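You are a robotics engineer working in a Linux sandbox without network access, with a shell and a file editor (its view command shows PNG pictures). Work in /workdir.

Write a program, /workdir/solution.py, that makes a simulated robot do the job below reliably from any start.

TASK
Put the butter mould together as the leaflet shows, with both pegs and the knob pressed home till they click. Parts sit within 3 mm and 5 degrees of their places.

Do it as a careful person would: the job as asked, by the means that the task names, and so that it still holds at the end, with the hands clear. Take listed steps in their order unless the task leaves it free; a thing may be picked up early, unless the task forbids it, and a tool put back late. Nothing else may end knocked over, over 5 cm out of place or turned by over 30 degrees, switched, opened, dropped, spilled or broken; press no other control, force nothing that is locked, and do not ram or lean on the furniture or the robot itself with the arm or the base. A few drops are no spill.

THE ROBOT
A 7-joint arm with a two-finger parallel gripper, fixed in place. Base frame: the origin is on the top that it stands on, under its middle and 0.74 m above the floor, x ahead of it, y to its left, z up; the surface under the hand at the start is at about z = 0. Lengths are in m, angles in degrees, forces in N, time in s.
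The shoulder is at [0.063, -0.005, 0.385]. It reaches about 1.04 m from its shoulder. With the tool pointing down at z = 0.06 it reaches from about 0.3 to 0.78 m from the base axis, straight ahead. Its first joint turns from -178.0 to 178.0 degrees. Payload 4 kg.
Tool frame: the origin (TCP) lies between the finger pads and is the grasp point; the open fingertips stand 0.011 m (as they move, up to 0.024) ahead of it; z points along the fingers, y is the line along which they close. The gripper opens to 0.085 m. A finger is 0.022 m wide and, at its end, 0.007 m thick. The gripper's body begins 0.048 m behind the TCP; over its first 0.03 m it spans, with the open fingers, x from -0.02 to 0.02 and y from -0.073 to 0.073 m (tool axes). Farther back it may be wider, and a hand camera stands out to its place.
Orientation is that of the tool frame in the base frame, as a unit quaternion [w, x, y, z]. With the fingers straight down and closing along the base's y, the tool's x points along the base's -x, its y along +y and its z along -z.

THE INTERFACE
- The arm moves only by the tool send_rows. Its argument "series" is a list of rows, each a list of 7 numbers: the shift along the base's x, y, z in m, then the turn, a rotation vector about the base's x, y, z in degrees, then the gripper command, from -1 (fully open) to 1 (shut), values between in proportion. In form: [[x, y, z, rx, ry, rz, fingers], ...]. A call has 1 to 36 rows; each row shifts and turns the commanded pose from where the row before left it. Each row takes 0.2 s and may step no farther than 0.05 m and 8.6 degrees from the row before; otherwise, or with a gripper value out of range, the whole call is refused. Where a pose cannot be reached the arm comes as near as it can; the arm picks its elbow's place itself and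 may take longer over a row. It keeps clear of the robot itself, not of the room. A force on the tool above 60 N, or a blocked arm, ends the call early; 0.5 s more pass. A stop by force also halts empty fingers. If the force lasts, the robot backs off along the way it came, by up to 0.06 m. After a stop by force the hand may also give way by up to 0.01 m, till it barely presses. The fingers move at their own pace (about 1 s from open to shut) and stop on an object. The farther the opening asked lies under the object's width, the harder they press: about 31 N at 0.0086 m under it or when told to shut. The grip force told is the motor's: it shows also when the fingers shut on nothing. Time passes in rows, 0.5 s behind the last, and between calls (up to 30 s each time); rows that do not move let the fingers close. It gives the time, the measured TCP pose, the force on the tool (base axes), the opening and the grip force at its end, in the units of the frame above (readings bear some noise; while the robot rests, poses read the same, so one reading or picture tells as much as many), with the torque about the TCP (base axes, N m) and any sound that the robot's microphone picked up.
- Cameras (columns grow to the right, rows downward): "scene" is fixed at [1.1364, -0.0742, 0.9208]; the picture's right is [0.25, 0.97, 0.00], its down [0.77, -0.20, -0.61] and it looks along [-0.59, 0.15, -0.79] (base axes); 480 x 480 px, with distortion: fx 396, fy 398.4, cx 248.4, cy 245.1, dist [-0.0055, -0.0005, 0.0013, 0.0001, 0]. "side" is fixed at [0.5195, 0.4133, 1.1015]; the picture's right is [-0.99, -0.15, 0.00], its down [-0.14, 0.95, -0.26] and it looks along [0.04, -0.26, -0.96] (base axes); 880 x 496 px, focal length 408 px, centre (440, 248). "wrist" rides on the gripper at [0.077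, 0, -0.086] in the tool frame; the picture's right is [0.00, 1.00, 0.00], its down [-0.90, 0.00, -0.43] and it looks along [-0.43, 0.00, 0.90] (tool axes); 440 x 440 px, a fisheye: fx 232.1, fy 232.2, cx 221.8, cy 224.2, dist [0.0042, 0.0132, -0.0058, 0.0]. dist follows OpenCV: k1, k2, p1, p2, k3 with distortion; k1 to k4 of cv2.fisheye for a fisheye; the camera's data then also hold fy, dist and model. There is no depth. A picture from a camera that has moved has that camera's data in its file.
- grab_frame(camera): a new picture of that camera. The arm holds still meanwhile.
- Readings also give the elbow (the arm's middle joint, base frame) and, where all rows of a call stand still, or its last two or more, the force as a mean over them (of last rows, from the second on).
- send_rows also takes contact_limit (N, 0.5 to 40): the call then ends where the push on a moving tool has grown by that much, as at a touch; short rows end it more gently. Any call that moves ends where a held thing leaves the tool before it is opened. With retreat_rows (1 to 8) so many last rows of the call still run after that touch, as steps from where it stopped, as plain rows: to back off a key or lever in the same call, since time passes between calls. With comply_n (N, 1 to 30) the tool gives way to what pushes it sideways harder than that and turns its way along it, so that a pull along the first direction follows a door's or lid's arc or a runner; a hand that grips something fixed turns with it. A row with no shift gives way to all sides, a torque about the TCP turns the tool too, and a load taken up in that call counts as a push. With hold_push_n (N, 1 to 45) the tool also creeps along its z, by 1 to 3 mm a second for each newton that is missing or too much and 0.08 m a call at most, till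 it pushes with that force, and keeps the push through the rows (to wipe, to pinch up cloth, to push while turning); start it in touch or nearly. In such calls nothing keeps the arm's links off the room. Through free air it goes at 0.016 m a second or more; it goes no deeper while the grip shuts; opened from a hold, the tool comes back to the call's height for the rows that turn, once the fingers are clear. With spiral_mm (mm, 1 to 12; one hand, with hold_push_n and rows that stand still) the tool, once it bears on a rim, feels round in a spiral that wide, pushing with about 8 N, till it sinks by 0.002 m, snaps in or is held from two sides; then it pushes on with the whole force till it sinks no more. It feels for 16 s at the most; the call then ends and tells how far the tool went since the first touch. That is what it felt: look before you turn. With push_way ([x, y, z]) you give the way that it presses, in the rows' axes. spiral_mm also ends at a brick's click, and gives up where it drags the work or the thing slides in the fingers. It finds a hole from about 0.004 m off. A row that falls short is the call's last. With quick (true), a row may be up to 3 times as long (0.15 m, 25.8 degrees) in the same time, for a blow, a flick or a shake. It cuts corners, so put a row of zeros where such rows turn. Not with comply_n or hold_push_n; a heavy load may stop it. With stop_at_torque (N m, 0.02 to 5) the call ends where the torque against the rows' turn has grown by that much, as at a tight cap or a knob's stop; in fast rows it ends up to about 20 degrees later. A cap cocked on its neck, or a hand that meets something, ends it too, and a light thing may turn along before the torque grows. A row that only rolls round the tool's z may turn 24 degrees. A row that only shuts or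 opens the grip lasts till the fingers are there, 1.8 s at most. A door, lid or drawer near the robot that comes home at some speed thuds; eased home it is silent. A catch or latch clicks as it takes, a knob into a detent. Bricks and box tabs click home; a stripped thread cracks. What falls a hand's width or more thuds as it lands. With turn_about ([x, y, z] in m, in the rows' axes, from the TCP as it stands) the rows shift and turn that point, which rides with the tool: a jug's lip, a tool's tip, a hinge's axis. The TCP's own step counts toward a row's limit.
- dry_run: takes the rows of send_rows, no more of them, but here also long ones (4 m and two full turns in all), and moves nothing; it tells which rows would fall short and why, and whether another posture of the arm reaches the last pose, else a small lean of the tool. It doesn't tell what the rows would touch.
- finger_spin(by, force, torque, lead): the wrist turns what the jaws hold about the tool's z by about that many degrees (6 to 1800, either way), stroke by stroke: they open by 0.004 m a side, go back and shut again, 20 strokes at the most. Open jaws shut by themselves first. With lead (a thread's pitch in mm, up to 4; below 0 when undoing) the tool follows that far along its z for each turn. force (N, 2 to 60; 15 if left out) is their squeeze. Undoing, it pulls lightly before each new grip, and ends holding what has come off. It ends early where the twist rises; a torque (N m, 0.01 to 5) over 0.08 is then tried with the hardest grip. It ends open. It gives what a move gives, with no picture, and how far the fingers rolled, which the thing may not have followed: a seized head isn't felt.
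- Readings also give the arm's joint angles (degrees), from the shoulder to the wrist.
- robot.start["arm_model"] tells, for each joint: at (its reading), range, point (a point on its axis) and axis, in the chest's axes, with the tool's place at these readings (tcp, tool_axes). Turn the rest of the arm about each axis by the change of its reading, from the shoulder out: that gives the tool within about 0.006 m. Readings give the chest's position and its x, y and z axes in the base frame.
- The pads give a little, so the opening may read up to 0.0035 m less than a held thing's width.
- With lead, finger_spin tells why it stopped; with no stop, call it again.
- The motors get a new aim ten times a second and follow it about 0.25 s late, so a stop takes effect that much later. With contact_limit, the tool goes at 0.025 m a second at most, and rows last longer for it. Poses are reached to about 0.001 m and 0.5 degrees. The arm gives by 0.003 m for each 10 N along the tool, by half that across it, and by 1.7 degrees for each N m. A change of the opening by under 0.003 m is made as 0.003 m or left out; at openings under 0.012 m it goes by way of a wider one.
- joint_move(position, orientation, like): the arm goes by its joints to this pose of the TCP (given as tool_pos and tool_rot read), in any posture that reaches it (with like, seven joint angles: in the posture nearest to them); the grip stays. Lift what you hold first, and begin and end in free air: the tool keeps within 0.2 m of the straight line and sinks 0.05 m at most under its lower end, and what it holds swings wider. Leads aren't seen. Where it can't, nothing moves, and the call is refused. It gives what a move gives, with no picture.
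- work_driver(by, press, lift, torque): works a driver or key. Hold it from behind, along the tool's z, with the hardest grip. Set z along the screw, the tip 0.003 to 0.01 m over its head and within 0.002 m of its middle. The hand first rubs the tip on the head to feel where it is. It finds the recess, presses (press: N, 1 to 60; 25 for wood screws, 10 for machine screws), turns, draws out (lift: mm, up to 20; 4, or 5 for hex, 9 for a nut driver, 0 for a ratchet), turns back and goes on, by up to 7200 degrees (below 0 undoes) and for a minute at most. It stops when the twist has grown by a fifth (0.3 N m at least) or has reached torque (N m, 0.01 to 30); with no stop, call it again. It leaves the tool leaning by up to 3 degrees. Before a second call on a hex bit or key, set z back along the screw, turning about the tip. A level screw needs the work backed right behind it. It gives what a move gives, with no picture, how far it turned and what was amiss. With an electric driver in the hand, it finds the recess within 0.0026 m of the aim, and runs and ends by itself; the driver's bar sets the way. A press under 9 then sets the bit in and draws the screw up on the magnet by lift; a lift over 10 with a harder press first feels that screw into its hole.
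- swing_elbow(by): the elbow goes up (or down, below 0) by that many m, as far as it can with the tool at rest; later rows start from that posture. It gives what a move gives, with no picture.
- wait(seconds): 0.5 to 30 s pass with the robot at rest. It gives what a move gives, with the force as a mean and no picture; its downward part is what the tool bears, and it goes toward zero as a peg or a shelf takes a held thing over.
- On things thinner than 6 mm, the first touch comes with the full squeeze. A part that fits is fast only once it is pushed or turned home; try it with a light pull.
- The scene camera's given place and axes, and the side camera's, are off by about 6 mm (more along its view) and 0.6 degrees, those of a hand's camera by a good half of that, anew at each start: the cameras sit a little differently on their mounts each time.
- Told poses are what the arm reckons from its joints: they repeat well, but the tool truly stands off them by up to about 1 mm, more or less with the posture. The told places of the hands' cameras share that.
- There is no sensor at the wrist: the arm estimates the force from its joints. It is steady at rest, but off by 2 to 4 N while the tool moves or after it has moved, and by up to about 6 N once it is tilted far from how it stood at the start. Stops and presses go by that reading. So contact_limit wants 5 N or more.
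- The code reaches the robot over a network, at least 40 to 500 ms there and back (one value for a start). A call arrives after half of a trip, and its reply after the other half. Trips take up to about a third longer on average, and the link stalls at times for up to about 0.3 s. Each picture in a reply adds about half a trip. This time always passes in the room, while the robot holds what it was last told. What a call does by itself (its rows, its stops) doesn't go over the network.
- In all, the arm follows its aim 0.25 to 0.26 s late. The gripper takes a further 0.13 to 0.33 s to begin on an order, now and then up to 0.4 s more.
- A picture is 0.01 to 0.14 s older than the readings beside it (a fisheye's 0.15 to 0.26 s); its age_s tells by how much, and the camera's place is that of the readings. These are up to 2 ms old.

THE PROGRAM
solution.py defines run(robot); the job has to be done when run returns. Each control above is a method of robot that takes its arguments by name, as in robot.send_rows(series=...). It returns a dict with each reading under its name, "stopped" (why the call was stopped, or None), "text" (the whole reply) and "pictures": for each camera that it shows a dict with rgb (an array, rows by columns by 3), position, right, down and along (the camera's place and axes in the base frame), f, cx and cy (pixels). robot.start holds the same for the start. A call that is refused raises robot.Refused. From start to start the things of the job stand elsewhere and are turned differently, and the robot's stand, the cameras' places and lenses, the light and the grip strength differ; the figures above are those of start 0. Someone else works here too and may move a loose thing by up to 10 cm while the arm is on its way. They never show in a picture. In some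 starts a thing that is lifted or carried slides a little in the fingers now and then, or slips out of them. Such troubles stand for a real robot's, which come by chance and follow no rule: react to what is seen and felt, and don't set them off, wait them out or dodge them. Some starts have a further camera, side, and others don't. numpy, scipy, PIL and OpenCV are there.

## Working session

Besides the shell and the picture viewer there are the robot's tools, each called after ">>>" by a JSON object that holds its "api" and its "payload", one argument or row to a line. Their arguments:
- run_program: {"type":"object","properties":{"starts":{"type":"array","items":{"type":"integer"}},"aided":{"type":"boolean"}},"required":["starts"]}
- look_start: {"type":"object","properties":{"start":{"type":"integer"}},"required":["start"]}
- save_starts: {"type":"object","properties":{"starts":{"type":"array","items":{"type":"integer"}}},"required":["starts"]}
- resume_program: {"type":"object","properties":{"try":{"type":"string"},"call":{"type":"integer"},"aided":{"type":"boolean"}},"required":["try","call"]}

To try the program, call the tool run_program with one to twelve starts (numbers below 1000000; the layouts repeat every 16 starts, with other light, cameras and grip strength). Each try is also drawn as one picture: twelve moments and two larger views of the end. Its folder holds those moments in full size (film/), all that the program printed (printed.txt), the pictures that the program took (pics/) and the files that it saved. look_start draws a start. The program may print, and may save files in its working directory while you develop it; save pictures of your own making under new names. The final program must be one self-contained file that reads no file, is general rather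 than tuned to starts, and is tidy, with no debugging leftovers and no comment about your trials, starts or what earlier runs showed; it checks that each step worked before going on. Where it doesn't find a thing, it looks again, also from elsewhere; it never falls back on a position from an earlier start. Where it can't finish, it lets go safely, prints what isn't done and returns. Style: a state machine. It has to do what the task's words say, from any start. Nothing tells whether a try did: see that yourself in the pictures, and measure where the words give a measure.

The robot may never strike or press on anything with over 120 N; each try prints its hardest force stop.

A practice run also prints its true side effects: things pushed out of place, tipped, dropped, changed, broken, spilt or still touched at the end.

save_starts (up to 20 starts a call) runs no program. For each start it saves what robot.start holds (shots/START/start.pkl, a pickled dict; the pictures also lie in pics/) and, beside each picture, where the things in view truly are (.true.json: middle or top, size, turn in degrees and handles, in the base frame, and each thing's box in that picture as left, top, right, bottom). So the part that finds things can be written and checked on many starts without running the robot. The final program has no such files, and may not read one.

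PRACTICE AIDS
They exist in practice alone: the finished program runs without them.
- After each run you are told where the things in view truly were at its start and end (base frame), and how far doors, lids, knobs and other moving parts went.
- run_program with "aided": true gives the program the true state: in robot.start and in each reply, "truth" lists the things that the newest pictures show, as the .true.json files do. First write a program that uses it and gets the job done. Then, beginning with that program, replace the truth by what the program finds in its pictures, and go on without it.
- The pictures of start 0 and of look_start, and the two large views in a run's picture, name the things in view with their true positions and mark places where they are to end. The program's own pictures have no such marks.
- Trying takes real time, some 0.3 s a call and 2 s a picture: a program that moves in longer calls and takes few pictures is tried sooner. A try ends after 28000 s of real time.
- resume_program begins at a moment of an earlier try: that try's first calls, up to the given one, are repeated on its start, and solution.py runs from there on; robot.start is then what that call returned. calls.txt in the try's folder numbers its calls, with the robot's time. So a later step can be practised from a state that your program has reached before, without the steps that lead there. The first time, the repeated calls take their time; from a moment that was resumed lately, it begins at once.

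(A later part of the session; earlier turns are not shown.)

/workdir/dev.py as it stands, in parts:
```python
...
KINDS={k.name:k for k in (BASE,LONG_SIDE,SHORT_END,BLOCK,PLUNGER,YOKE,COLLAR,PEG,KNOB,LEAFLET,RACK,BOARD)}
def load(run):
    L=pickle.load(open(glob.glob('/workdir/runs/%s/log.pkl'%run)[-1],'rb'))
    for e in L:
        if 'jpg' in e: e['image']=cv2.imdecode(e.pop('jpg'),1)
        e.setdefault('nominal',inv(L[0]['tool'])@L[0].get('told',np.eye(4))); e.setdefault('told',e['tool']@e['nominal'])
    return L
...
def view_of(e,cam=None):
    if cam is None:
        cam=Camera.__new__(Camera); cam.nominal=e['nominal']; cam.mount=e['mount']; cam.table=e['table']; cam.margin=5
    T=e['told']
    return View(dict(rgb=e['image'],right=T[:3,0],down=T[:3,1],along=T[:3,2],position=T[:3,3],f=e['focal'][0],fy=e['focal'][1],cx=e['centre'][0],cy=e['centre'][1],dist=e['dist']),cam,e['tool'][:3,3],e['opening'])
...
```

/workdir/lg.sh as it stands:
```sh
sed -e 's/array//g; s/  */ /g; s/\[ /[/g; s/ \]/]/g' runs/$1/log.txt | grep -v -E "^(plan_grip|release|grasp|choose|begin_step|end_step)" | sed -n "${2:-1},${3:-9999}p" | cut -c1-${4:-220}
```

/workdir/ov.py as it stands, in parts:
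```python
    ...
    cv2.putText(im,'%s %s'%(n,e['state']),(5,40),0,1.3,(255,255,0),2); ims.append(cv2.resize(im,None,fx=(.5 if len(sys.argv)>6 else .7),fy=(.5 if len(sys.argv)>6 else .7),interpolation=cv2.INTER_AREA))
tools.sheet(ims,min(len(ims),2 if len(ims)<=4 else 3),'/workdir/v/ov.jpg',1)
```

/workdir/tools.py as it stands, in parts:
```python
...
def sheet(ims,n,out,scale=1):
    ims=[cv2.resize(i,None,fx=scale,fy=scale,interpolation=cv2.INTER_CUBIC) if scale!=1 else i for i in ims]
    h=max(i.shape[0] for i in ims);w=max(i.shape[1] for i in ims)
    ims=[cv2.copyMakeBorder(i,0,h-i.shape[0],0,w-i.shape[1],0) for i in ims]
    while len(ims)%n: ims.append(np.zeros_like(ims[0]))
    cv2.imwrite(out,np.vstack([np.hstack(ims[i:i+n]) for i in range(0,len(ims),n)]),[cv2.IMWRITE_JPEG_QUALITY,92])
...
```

>>> {"api": "run_program", "payload": {
  "starts": [43,44,45,46,48,49,50,51],
  "aided": true
}}

```text
start 43: the program ran to its end; ended at 658 s after 389 calls; force stops 0; side effects: none; picture: runs/022_start43/film.png
truly, at the start (base frame, m): butter mould base middle [0.482, 0.149, 0.045], turned 140.0 degrees; long side middle [0.676, -0.094, 0.04], turned 140.0 degrees; short end middle [0.745, -0.012, 0.037], turned 140.0 degrees; long side middle [0.71, -0.053, 0.04], turned 140.0 degrees; short end middle [0.78, 0.03, 0.037], turned 140.0 degrees; carved block middle [0.349, 0.319, 0.018], turned 134.0 degrees; plunger middle [0.182, 0.483, 0.044], turned -134.0 degrees; yoke middle [0.243, 0.303, 0.022], turned 134.0 degrees; stop collar middle [0.348, 0.405, 0.014], turned 32.0 degrees; yoke peg middle [0.429, 0.358, 0.031], turned 134.0 degrees; yoke peg middle [0.51, 0.421, 0.009], turned 22.0 degrees; plunger knob middle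 [0.333, 0.468, 0.023], turned -125.0 degrees; slotted board middle [0.728, -0.032, 0.009], turned 140.0 degrees
truly, at the end (base frame, m): butter mould base middle [0.482, 0.149, 0.045], turned 140.0 degrees; long side middle [0.503, 0.173, 0.058], turned 140.0 degrees; short end middle [0.525, 0.113, 0.061], turned -130.0 degrees; long side middle [0.461, 0.125, 0.058], turned 140.0 degrees; short end middle [0.44, 0.186, 0.061], turned -130.0 degrees; carved block middle [0.482, 0.149, 0.036], turned 140.0 degrees; plunger middle [0.481, 0.149, 0.09], turned 140.0 degrees; yoke middle [0.482, 0.149, 0.096], turned 140.0 degrees; stop collar middle [0.348, 0.405, 0.014], turned 32.0 degrees; yoke peg middle [0.555, 0.087, 0.097], turned 136.0 degrees; yoke peg middle [0.159, 0.415, 0.009], turned 94.0 degrees; plunger knob middle [0.333, 0.468, 0.023], turned -125.0 degrees; butter board middle [0.306, 0.364, 0.013], turned 134.0 degrees
Not done: peg, collar, knob
| | | | | | | | | align align align align align align align align align align align align align align give_up t658

start 44: the program ran to its end; ended at 707 s after 373 calls; force stops 0; side effects: none; picture: runs/022_start44/film.png
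truly, at the start (base frame, m): butter mould base middle [0.481, 0.127, 0.045], turned 135.0 degrees; long side middle [0.65, -0.09, 0.04], turned 128.0 degrees; short end middle [0.735, -0.023, 0.037], turned 128.0 degrees; long side middle [0.693, -0.057, 0.04], turned 128.0 degrees; short end middle [0.778, 0.01, 0.037], turned 128.0 degrees; carved block middle [0.378, 0.306, 0.018], turned 165.0 degrees; plunger middle [0.252, 0.562, 0.044], turned -158.0 degrees; yoke middle [0.245, 0.295, 0.022], turned 135.0 degrees; stop collar middle [0.374, 0.489, 0.006], turned 41.0 degrees; yoke peg middle [0.447, 0.394, 0.017], turned 18.0 degrees; yoke peg middle [0.406, 0.435, 0.011], turned -32.0 degrees; plunger knob middle [0.093, 0.393, 0.015], turned -80.0 degrees; leaflet middle [0.355, -0.259, 0.133], turned 148.0 degrees; slotted board middle [0.714, -0.04, 0.009], turned 128.0 degrees
truly, at the end (base frame, m): butter mould base middle [0.481, 0.127, 0.045], turned 135.0 degrees; long side middle [0.504, 0.15, 0.058], turned 135.0 degrees; short end middle [0.521, 0.088, 0.061], turned 45.0 degrees; long side middle [0.458, 0.105, 0.058], turned 135.0 degrees; short end middle [0.441, 0.167, 0.061], turned -135.0 degrees; carved block middle [0.481, 0.127, 0.036], turned 135.0 degrees; plunger middle [0.481, 0.127, 0.09], turned 135.0 degrees; yoke middle [0.481, 0.127, 0.096], turned 135.0 degrees; stop collar middle [0.374, 0.489, 0.006], turned 41.0 degrees; yoke peg middle [0.448, 0.392, 0.017], turned -69.0 degrees; yoke peg middle [0.463, -0.023, 0.009], turned 30.0 degrees; plunger knob middle [0.093, 0.393, 0.015], turned -80.0 degrees; leaflet middle [0.355, -0.259, 0.133], turned 148.0 degrees; slotted board middle [0.714, -0.04, 0.009], turned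 128.0 degrees; butter board middle [0.308, 0.357, 0.013], turned 135.0 degrees
Not done: peg, peg, collar, knob
| | | | | | | | lay_down locate align align align align align align align align align align align align align give_up t707

start 45: the program ran to its end; ended at 1016 s after 494 calls; force stops 0; side effects: none; picture: runs/022_start45/film.png
truly, at the start (base frame, m): butter mould base middle [0.428, 0.168, 0.045], turned 135.0 degrees; long side middle [0.587, -0.105, 0.04], turned 141.0 degrees; short end middle [0.654, -0.02, 0.037], turned 141.0 degrees; long side middle [0.62, -0.063, 0.04], turned 141.0 degrees; short end middle [0.688, 0.022, 0.037], turned 141.0 degrees; carved block middle [0.281, 0.313, 0.018], turned 135.0 degrees; plunger middle [0.193, 0.401, 0.052], turned 135.0 degrees; yoke middle [0.175, 0.295, 0.022], turned 135.0 degrees; stop collar middle [0.322, 0.473, 0.006], turned -142.0 degrees; yoke peg middle [0.296, 0.392, 0.017], turned 69.0 degrees; yoke peg middle [0.35, 0.4, 0.017], turned 139.0 degrees; plunger knob middle [0.155, 0.536, 0.015], turned -146.0 degrees; leaflet middle [0.294, -0.257, 0.133], turned 124.0 degrees; slotted board middle [0.637, -0.041, 0.009], turned 141.0 degrees
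truly, at the end (base frame, m): butter mould base middle [0.428, 0.168, 0.045], turned 135.0 degrees; long side middle [0.45, 0.191, 0.058], turned 135.0 degrees; short end middle [0.468, 0.129, 0.061], turned -135.0 degrees; long side middle [0.405, 0.146, 0.058], turned 135.0 degrees; short end middle [0.388, 0.208, 0.061], turned -135.0 degrees; carved block middle [0.428, 0.168, 0.036], turned 135.0 degrees; plunger middle [0.429, 0.168, 0.09], turned 135.0 degrees; yoke middle [0.429, 0.168, 0.096], turned 135.0 degrees; stop collar middle [0.429, 0.169, 0.108], turned -146.0 degrees; yoke peg middle [0.496, 0.1, 0.097], turned -34.0 degrees; yoke peg middle [0.36, 0.235, 0.097], turned 17.0 degrees; plunger knob middle [0.429, 0.168, 0.137], turned 168.0 degrees; butter board middle [0.237, 0.357, 0.013], turned 135.0 degrees; slotted board middle [0.637, -0.041, 0.009], turned 141.0 degrees
The butter mould is put together.
| | align | | | | | | lay_down locate | lay_down locate | inspect | | t1016

start 46: the program ran to its end; ended at 1057 s after 469 calls; force stops 0; side effects: none; picture: runs/022_start46/film.png
truly, at the start (base frame, m): butter mould base middle [0.441, 0.099, 0.045], turned 53.0 degrees; long side middle [0.698, -0.118, 0.04], turned 128.0 degrees; short end middle [0.783, -0.052, 0.037], turned 128.0 degrees; long side middle [0.741, -0.085, 0.04], turned 128.0 degrees; short end middle [0.826, -0.018, 0.037], turned 128.0 degrees; carved block middle [0.387, 0.278, 0.018], turned 135.0 degrees; plunger middle [0.245, 0.416, 0.05], turned -40.0 degrees; yoke middle [0.281, 0.26, 0.022], turned 135.0 degrees; stop collar middle [0.516, 0.339, 0.01], turned -124.0 degrees; yoke peg middle [0.422, 0.449, 0.009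], turned -25.0 degrees; yoke peg middle [0.425, 0.422, 0.011], turned 98.0 degrees; plunger knob middle [0.314, 0.524, 0.015], turned 6.0 degrees; butter board middle [0.343, 0.322, 0.013], turned 135.0 degrees
truly, at the end (base frame, m): butter mould base middle [0.441, 0.099, 0.045], turned 53.0 degrees; long side middle [0.467, 0.08, 0.058], turned 53.0 degrees; short end middle [0.408, 0.054, 0.061], turned 144.0 degrees; long side middle [0.416, 0.119, 0.058], turned 53.0 degrees; short end middle [0.475, 0.145, 0.061], turned -37.0 degrees; carved block middle [0.442, 0.099, 0.036], turned 54.0 degrees; plunger middle [0.442, 0.099, 0.09], turned -126.0 degrees; yoke middle [0.442, 0.099, 0.096], turned 53.0 degrees; stop collar middle [0.442, 0.1, 0.108], turned -140.0 degrees; yoke peg middle [0.384, 0.022, 0.097], turned -160.0 degrees; yoke peg middle [0.499, 0.176, 0.097], turned -42.0 degrees; plunger knob middle [0.442, 0.099, 0.137], turned -1.0 degrees; butter board middle [0.343, 0.322, 0.013], turned 135.0 degrees
The butter mould is put together.
| | | | | | | | lay_down locate | lay_down locate | | | t1057

start 48: the program ran to its end; ended at 885 s after 454 calls; force stops 0; side effects: none; picture: runs/022_start48/film.png
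truly, at the start (base frame, m): butter mould base middle [0.516, 0.092, 0.045], turned 135.0 degrees; long side middle [0.676, -0.13, 0.04], turned 134.0 degrees; short end middle [0.753, -0.055, 0.037], turned 134.0 degrees; long side middle [0.714, -0.093, 0.04], turned 134.0 degrees; short end middle [0.792, -0.017, 0.037], turned 134.0 degrees; carved block middle [0.407, 0.252, 0.018], turned -30.0 degrees; plunger middle [0.299, 0.366, 0.052], turned 135.0 degrees; yoke middle [0.281, 0.26, 0.022], turned 135.0 degrees; stop collar middle [0.471, 0.376, 0.011], turned -61.0 degrees; yoke peg middle [0.467, 0.318, 0.031], turned 135.0 degrees; yoke peg middle [0.422, 0.432, 0.009], turned -47.0 degrees; plunger knob middle [0.311, 0.436, 0.023], turned -40.0 degrees; slotted board middle [0.734, -0.074, 0.009], turned 134.0 degrees; butter board middle [0.343, 0.322, 0.013], turned 135.0 degrees
truly, at the end (base frame, m): butter mould base middle [0.516, 0.092, 0.045], turned 135.0 degrees; long side middle [0.539, 0.115, 0.058], turned 135.0 degrees; short end middle [0.556, 0.052, 0.061], turned -135.0 degrees; long side middle [0.494, 0.069, 0.058], turned 135.0 degrees; short end middle [0.477, 0.132, 0.061], turned -135.0 degrees; carved block middle [0.516, 0.092, 0.036], turned -45.0 degrees; plunger middle [0.517, 0.092, 0.09], turned 135.0 degrees; yoke middle [0.517, 0.092, 0.096], turned 135.0 degrees; stop collar middle [0.517, 0.092, 0.108], turned -88.0 degrees; yoke peg middle [0.584, 0.024, 0.097], turned 135.0 degrees; yoke peg middle [0.448, 0.16, 0.097], turned 74.0 degrees; plunger knob middle [0.517, 0.092, 0.137], turned -42.0 degrees; slotted board middle [0.734, -0.074, 0.009], turned 134.0 degrees; butter board middle [0.343, 0.322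, 0.013], turned 135.0 degrees
The butter mould is put together.
| | | | | | | align | | inspect | | | t884

start 49: the program ran to its end; ended at 770 s after 410 calls; force stops 0; side effects: none; picture: runs/022_start49/film.png
truly, at the start (base frame, m): butter mould base middle [0.524, 0.105, 0.045], turned 138.0 degrees; long side middle [0.684, -0.12, 0.04], turned 135.0 degrees; short end middle [0.761, -0.044, 0.037], turned 135.0 degrees; long side middle [0.722, -0.082, 0.04], turned 135.0 degrees; short end middle [0.799, -0.006, 0.037], turned 135.0 degrees; carved block middle [0.41, 0.296, 0.018], turned 147.0 degrees; plunger middle [0.267, 0.439, 0.05], turned -37.0 degrees; yoke middle [0.281, 0.26, 0.022], turned 135.0 degrees; stop collar middle [0.354, 0.378, 0.014], turned -114.0 degrees; yoke peg middle [0.443, 0.458, 0.009], turned -146.0 degrees; yoke peg middle [0.485, 0.347, 0.017], turned -2.0 degrees; plunger knob middle [0.362, 0.495, 0.015], turned -65.0 degrees; butter board middle [0.343, 0.322, 0.013], turned 135.0 degrees
truly, at the end (base frame, m): butter mould base middle [0.524, 0.105, 0.045], turned 138.0 degrees; long side middle [0.545, 0.129, 0.058], turned 138.0 degrees; short end middle [0.566, 0.068, 0.061], turned 48.0 degrees; long side middle [0.502, 0.081, 0.058], turned 138.0 degrees; short end middle [0.482, 0.143, 0.061], turned 48.0 degrees; carved block middle [0.524, 0.105, 0.036], turned 138.0 degrees; plunger middle [0.524, 0.105, 0.09], turned -42.0 degrees; yoke middle [0.525, 0.106, 0.096], turned 138.0 degrees; stop collar middle [0.354, 0.378, 0.014], turned -114.0 degrees; yoke peg middle [0.515, -0.105, 0.009], turned -175.0 degrees; yoke peg middle [0.596, 0.041, 0.097], turned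 -88.0 degrees; plunger knob middle [0.362, 0.495, 0.015], turned -65.0 degrees; leaflet middle [0.444, -0.339, 0.133], turned 145.0 degrees; slotted board middle [0.741, -0.063, 0.009], turned 135.0 degrees
Not done: peg, collar, knob
| | | | | | | | lay_down locate | align align align align align align align align align align align align align align give_up t770

start 50: the program ran to its end; ended at 926 s after 467 calls; force stops 0; side effects: none; picture: runs/022_start50/film.png
truly, at the start (base frame, m): butter mould base middle [0.516, 0.021, 0.045], turned 135.0 degrees; long side middle [0.697, -0.213, 0.04], turned 141.0 degrees; short end middle [0.765, -0.129, 0.037], turned 141.0 degrees; long side middle [0.731, -0.171, 0.04], turned 141.0 degrees; short end middle [0.798, -0.087, 0.037], turned 141.0 degrees; carved block middle [0.402, 0.199, 0.018], turned -127.0 degrees; plunger middle [0.158, 0.319, 0.044], turned 130.0 degrees; yoke middle [0.281, 0.189, 0.022], turned 135.0 degrees; stop collar middle [0.331, 0.24, 0.014], turned -78.0 degrees; yoke peg middle [0.434, 0.351, 0.011], turned 56.0 degrees; yoke peg middle [0.481, 0.27, 0.017], turned 140.0 degrees; plunger knob middle [0.314, 0.428, 0.015], turned 117.0 degrees; butter board middle [0.343, 0.251, 0.013], turned 135.0 degrees
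truly, at the end (base frame, m): butter mould base middle [0.516, 0.021, 0.045], turned 135.0 degrees; long side middle [0.539, 0.044, 0.058], turned 135.0 degrees; short end middle [0.557, -0.018, 0.061], turned -135.0 degrees; long side middle [0.494, -0.001, 0.058], turned 135.0 degrees; short end middle [0.477, 0.061, 0.061], turned -135.0 degrees; carved block middle [0.517, 0.021, 0.036], turned -45.0 degrees; plunger middle [0.517, 0.022, 0.09], turned 135.0 degrees; yoke middle [0.516, 0.022, 0.096], turned 135.0 degrees; stop collar middle [0.516, 0.022, 0.108], turned -75.0 degrees; yoke peg middle [0.448, 0.089, 0.097], turned 48.0 degrees; yoke peg middle [0.584, -0.047, 0.097], turned 96.0 degrees; plunger knob middle [0.517, 0.022, 0.137], turned 124.0 degrees; butter board middle [0.343, 0.251, 0.013], turned 135.0 degrees; slotted board middle [0.748, -0.15, 0.009], turned 141.0 degrees
The butter mould is put together.
| | | | | | | | lay_down locate | locate inspect | | | t926

start 51: the program ran to its end; ended at 944 s after 504 calls; force stops 0; side effects: none; picture: runs/022_start51/film.png
truly, at the start (base frame, m): butter mould base middle [0.539, 0.126, 0.045], turned 129.0 degrees; long side middle [0.66, -0.124, 0.04], turned 135.0 degrees; short end middle [0.737, -0.048, 0.037], turned 135.0 degrees; long side middle [0.699, -0.086, 0.04], turned 135.0 degrees; short end middle [0.775, -0.01, 0.037], turned 135.0 degrees; carved block middle [0.387, 0.278, 0.018], turned 135.0 degrees; plunger middle [0.299, 0.366, 0.052], turned 135.0 degrees; yoke middle [0.281, 0.26, 0.022], turned 135.0 degrees; stop collar middle [0.364, 0.402, 0.014], turned -121.0 degrees; yoke peg middle [0.429, 0.306, 0.017], turned -77.0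 degrees; yoke peg middle [0.503, 0.373, 0.009], turned 75.0 degrees; plunger knob middle [0.251, 0.491, 0.015], turned 77.0 degrees; butter board middle [0.343, 0.322, 0.013], turned 135.0 degrees
truly, at the end (base frame, m): butter mould base middle [0.539, 0.126, 0.045], turned 129.0 degrees; long side middle [0.564, 0.146, 0.058], turned 129.0 degrees; short end middle [0.575, 0.082, 0.061], turned -141.0 degrees; long side middle [0.515, 0.106, 0.058], turned 129.0 degrees; short end middle [0.504, 0.169, 0.061], turned -141.0 degrees; carved block middle [0.54, 0.126, 0.036], turned 129.0 degrees; plunger middle [0.54, 0.126, 0.09], turned 129.0 degrees; yoke middle [0.54, 0.126, 0.096], turned 129.0 degrees; stop collar middle [0.54, 0.125, 0.108], turned -126.0 degrees; yoke peg middle [0.6, 0.052, 0.097], turned -91.0 degrees; yoke peg middle [0.479, 0.2, 0.097], turned 96.0 degrees; plunger knob middle [0.54, 0.126, 0.137], turned 86.0 degrees; slotted board middle [0.718, -0.067, 0.009], turned 135.0 degrees; butter board middle [0.343, 0.322, 0.013], turned 135.0 degrees
The butter mould is put together.
| | recover inspect | | | | | align | lay_down locate | align inspect | | | t944
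```

```bash
cd /workdir; for s in 43 44 49; do echo "== $s"; sh lg.sh 022_start$s 1 9999 170 | tail -115 | head -42; done
```

```text
== 43
 board butter board [-0.27 2.31 -0.39]
 plan 1.8 direct True w18 open 28 tilt 0 tcp [-0. 0. 51.]
 cpu 6.1
approach peg t481.4 pic 78
 send 1 {} t503 z59.9 off [0.2 -0.1 0.3] F [-1.2 -1.2 0.1] w18.0 
lift peg t503.0 pic 79
 part [0.1 -0.1 0. 0.1 0. 0.] TRUE-est [1.4 -0.6 -0.4] tilt 0/0.3 yaw 134.0/0.1
carry peg t507.4 pic 81
 stance 1.2 tilt 0 early 8
align peg t513.1 pic 81
 hole [0.8 -0.46]
 mould True [-0.71 -0.08 0.03 -0.06]
 hole [0.79 0.45]
 held TRUE-est [0.5 -0.8 -0.4] tilt 0/0.2 yaw 139.0/4.7
insert peg t518.7 pic 84
 lowered [0.79 0.45] to 19.8: 19.4
 send 9 {'contact_limit': 8} t526 z136.4 off [0.1 0.6 2.8] F [-1.3 -0.3 1.2] w18.0 STOP row 9: touch 
 lowered [0. 0.] to 8.0: 10.8
 at [0.2 0.4 10.8 -0.2 -0. -0.2]
check peg t531.5 pic 84
 in_place True 2.3 mm 0.4 deg TRUE-est [0.8 -0.1 10.5] tilt 1/0.0 yaw 136.0/139.7
 in_place True 2.3 mm 0.4 deg TRUE-est [0.8 -0.1 10.5] tilt 1/0.0 yaw 136.0/139.7
press peg t531.5 pic 85
 send 1 {} t536 z192.8 off [0.2 -0.4 0.] F [0.1 -0.6 0.2] w0.0 
 send 36 {'contact_limit': 20} t542 z143.0 off [0.3 0.5 30.1] F [-1.9 -1.1 1.3] w0.0 STOP row 23: touch heard: snap
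check peg t547.5 pic 85
locate peg t547.5 pic 85
 track peg 1.50 [509. 422. 10.] by [-1. 0. 1.] TRUE-est [0.6 -0.9 -0.5] tilt 90/89.2 yaw 22.0/-67.4
assess peg t554.3 pic 87
 plan 12.9 direct True w18 open 28 tilt 44 tcp [19. 0. 44.]
approach peg t554.3 pic 87
 send 1 {} t576 z28.4 off [-0.1 -0.1 -0.] F [0.5 -1. 0.7] w17.5 
lift peg t576.2 pic 88
 part [-0.1 0.1 0. -0. 0. 0.1] TRUE-est [0.5 -0.4 -1.1] tilt 90/88.9 yaw 22.0/108.0
carry peg t580.7 pic 90
 stance 5.6 tilt 45 early 14
align peg t590.8 pic 90
 part SLID [0. 0.1 15.5 -0. 0. 0.1] TRUE-est [-0.1 10.8 10.9] tilt 1/0.2 yaw 16.0/94.6
 held TRUE-est [-0.1 10.8 10.9] tilt 1/0.2 yaw 16.0/94.6
carry peg t590.8 pic 91
 stance 3.9 tilt 45 early 4
align peg t593.7 pic 91
== 44
lift yoke t474.2 pic 70
 part [-0. -0. -0.3 0. 0.2 -0.] TRUE-est [0.6 0.7 -0.1] tilt 0/179.7 yaw 135.0/135.1
carry yoke t478.9 pic 72
 stance 1.1 tilt 0 early 5
align yoke t485.1 pic 72
 mould True [-0.93 0.62 0.04 0.01]
 held TRUE-est [1.6 -1. 0.4] tilt 0/179.7 yaw 135.0/135.3
insert yoke t490.6 pic 75
 lowered [0. 0.] to 5.0: 6.8
 at [0. 0.1 -6.8 0.2 0.3 -0.1]
check yoke t505.7 pic 75
 in_place True 0.7 mm 0.1 deg TRUE-est [1.5 -0.5 0.] tilt 0/0.0 yaw 135.0/135.2
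 in_place True 0.7 mm 0.1 deg TRUE-est [1.5 -0.5 0.] tilt 0/0.0 yaw 135.0/135.2
locate peg t505.7 pic 76
 track peg 1.59 [405. 435. 13.] by [-1. 0. 1.] TRUE-est [0.9 0.1 -1.6] tilt 98/96.8 yaw -31.0/-119.6
assess peg t517.2 pic 78
 board butter board [-1.17 1.82 -0.16]
 plan 28.8 direct False w18 open 28 tilt 7 tcp [20. 0. 37.]
 cpu 28.6
approach peg t517.2 pic 78
 send 1 {} t558 z31.0 off [-0.1 0.7 -0.] F [-0.8 -0.4 2.2] w17.5 
lift peg t558.3 pic 79
 part [-0.2 -0. -0.1 0. -0. 0.] TRUE-est [0.3 -1.5 -1.2] tilt 98/96.8 yaw -31.0/64.2
carry peg t563.0 pic 81
 stance 25.7 tilt 0 early 5
lay_down peg t563.0 pic 81
 send 18 {'contact_limit': 6} t574 z31.0 off [0.1 -0.2 4.6] F [0.2 1.3 1.2] w17.5 STOP row 18: touch 
locate peg t580.0 pic 81
 track peg 1.58 [139. 470. 10.] by [-1. -0. -0.] TRUE-est [1.3 1.3 -1.2] tilt 90/91.0 yaw -90.0/179.9
assess peg t591.8 pic 83
 plan 13.0 direct True w18 open 28 tilt 46 tcp [19. 0. 44.]
approach peg t591.8 pic 83
 send 1 {} t612 z28.5 off [0.4 -0.6 0.] F [1.1 1.1 1.] w17.5 
lift peg t611.5 pic 84
 part [0.7 0.1 0.6 -0. 0.1 0.1] TRUE-est [0.7 0.9 -2.] tilt 90/91.1 yaw -91.0/3.6
carry peg t616.3 pic 86
 stance 5.6 tilt 45 early 14
align peg t628.2 pic 86
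 hole [-0.1 -0.17]
 part SLID [7. 0.1 11.4 -0. 0.1 0.1] TRUE-est [0.8 0.7 11.1] tilt 1/0.0 yaw 179.0/75.1
 held TRUE-est [0.8 0.7 11.1] tilt 1/0.0 yaw 179.0/75.1
carry peg t630.5 pic 88
== 49
lay_down peg t549.1 pic 81
 send 18 {'contact_limit': 6} t560 z29.5 off [-0.2 -0.2 2.9] F [-0.9 0.7 1.] w8.0 STOP row 18: touch 
locate peg t566.1 pic 81
 track peg 1.47 [179. 449. 10.] by [-1. -1. 1.] TRUE-est [0.1 -0.1 -0.9] tilt 90/88.9 yaw -150.0/119.7
assess peg t580.6 pic 83
 plan 12.5 direct True w18 open 28 tilt 36 tcp [20. 0. 42.]
approach peg t580.6 pic 83
 send 1 {} t598 z30.3 off [0.4 -0. 0.1] F [0.2 -0.3 0.1] w18.1 
lift peg t598.3 pic 84
 part [0.1 0. 0.1 -0. 0.1 -0.] TRUE-est [0.6 -0.9 -0.7] tilt 90/88.8 yaw -150.0/-58.1
carry peg t603.0 pic 86
 stance 7.3 tilt 52 early 14
align peg t614.0 pic 86
 hole [-0.53 -0.69]
 hole [-0.29 -0.53]
 held TRUE-est [0.4 0.8 -1.4] tilt 1/0.1 yaw -88.0/-87.1
insert peg t619.8 pic 89
 lowered [-0.29 -0.53] to 19.8: 20.6
 lowered [0. 0.] to 14.0: 15.6
 at [0.6 0.1 15.5 0.2 -0.2 0.2]
check peg t632.4 pic 89
 in_place True 1.2 mm 0.2 deg TRUE-est [-0.7 -0.1 13.5] tilt 1/0.0 yaw -88.0/138.2
 in_place True 1.2 mm 0.2 deg TRUE-est [-0.7 -0.1 13.5] tilt 1/0.0 yaw -88.0/138.2
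press peg t632.4 pic 90
 send 1 {} t641 z192.9 off [-0.2 0.1 -0.] F [0.9 0.6 -0.8] w0.0 
 send 36 {'contact_limit': 20} t647 z142.9 off [0.7 0.1 29.8] F [-1.4 1.4 0.9] w0.0 STOP row 23: touch heard: snap
check peg t652.9 pic 90
locate peg t652.9 pic 90
 track peg 1.43 [443. 458. 10.] by [-1. -1. 2.] TRUE-est [-0.3 0.3 -0.9] tilt 90/90.2 yaw -146.0/124.4
assess peg t663.0 pic 92
 plan 12.9 direct True w18 open 28 tilt 45 tcp [19. 0. 44.]
approach peg t663.0 pic 92
 send 1 {} t685 z29.0 off [0.3 -0.3 0.3] F [-0.4 0.6 0.7] w18.1 
lift peg t684.8 pic 93
 part [0.5 0. 0.2 -0. 0. 0.] TRUE-est [-0.9 0.8 -1.6] tilt 90/90.2 yaw -145.0/-56.4
carry peg t689.6 pic 95
 stance 5.5 tilt 45 early 14
align peg t700.5 pic 95
 part SLID [1.5 0. 1.9 -0. 0. 0.] TRUE-est [-0.4 -2. 0.7] tilt 0/0.2 yaw -137.0/93.6
 held TRUE-est [-0.4 -2. 0.7] tilt 0/0.2 yaw -137.0/93.6
carry peg t700.5 pic 96
 stance 5.1 tilt 45 early 11
```

```bash
cd /workdir && for s in 43 44 49; do echo "== $s"; sh lg.sh 022_start$s 1 9999 120 | grep SLID | head -6; done; grep -c SLID runs/022*/log.txt; cat > h2.py <<'P'
from dev import *
import sys,tools
ims=[]
for arg in sys.argv[1:]:
    run,sel=arg.split(':'); L=load(run)
    for n in map(int,sel.split(',')):
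        e=L[n]; v=view_of(e); k=KINDS[e['part']]; im=cv2.resize(e['image'][...,::-1],None,fx=3,fy=3,interpolation=cv2.INTER_CUBIC)
        im=np.ascontiguousarray(im[480:960,500:830]); cv2.putText(im,'%s:%d'%(run[-2:],n),(5,25),0,.8,(255,255,0),2); ims.append(im)
tools.sheet(ims,6,'/workdir/v/ov.jpg',1)
P
python h2.py 022_start43:88,89,90,91 022_start44:84,85,86,87 022_start49:93,94,95,96
```

```text
== 43
 part SLID [0. 0.1 15.5 -0. 0. 0.1] TRUE-est [-0.1 10.8 10.9] tilt 1/0.2 yaw 16.0/94.6
 part SLID [1.5 0.1 16.9 -0. 0. 0.1] TRUE-est [-0.1 10.6 12.8] tilt 1/0.2 yaw 16.0/95.2
 part SLID [4.3 0.1 19.7 -0. 0. 0.1] TRUE-est [-0.6 10.5 17.4] tilt 2/0.4 yaw 16.0/95.1
 part SLID [11. 0.1 26.5 -0. 0. 0.1] TRUE-est [0.3 10. 26.3] tilt 1/0.2 yaw 16.0/95.0
 part SLID [13.1 0.1 28.6 -0. 0. 0.1] TRUE-est [0.2 9.9 29.7] tilt 1/0.2 yaw 16.0/95.0
 part SLID [14.2 0.1 29.7 -0. 0. 0.1] TRUE-est [-0. 10.7 31.3] tilt 1/0.4 yaw 16.0/95.0
== 44
 part SLID [7. 0.1 11.4 -0. 0.1 0.1] TRUE-est [0.8 0.7 11.1] tilt 1/0.0 yaw 179.0/75.1
 part SLID [14.1 0.1 18.5 -0. 0.1 0.1] TRUE-est [1.1 0.5 21.7] tilt 1/0.0 yaw 179.0/75.1
 part SLID [16.5 0.1 20.9 -0. 0.1 0.1] TRUE-est [1.2 0.5 24.8] tilt 1/0.0 yaw 179.0/75.1
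 part SLID [25. 0.1 29.4 -0. 0.1 0.1] TRUE-est [0.7 0.6 36.8] tilt 1/0.0 yaw 179.0/75.1
 part SLID [32.5 0.1 36.8 -0. 0.1 0.1] TRUE-est [1.1 0.7 47.1] tilt 1/0.0 yaw 179.0/75.1
 part SLID [38.5 0.1 42.8 -0. 0.1 0.1] TRUE-est [0.8 0.3 56.4] tilt 1/0.0 yaw 179.0/75.1
== 49
 part SLID [1.5 0. 1.9 -0. 0. 0.] TRUE-est [-0.4 -2. 0.7] tilt 0/0.2 yaw -137.0/93.6
 part SLID [6.8 0. 7.2 -0. 0. 0.] TRUE-est [-0. -1.5 8.5] tilt 0/0.2 yaw -137.0/93.4
 part SLID [17.8 0. 18.1 -0. 0. 0.] TRUE-est [0.1 -1.5 24.2] tilt 0/0.3 yaw -137.0/93.4
 part SLID [21.6 0. 22.1 -0. 0. 0.] TRUE-est [0.5 -1. 30.] tilt 1/0.3 yaw -137.0/93.5
 part SLID [22.7 0. 23.1 -0. 0. 0.] TRUE-est [-0.5 -0.6 31.4] tilt 1/0.3 yaw -137.0/93.5
 part SLID [31.2 0. 31.6 -0. 0. 0.] TRUE-est [0.3 -1.2 43.3] tilt 0/0.1 yaw -137.0/93.4
runs/022_start43/log.txt:15
runs/022_start44/log.txt:14
runs/022_start45/log.txt:2
runs/022_start46/log.txt:0
runs/022_start48/log.txt:1
runs/022_start49/log.txt:15
runs/022_start50/log.txt:0
runs/022_start51/log.txt:2
```

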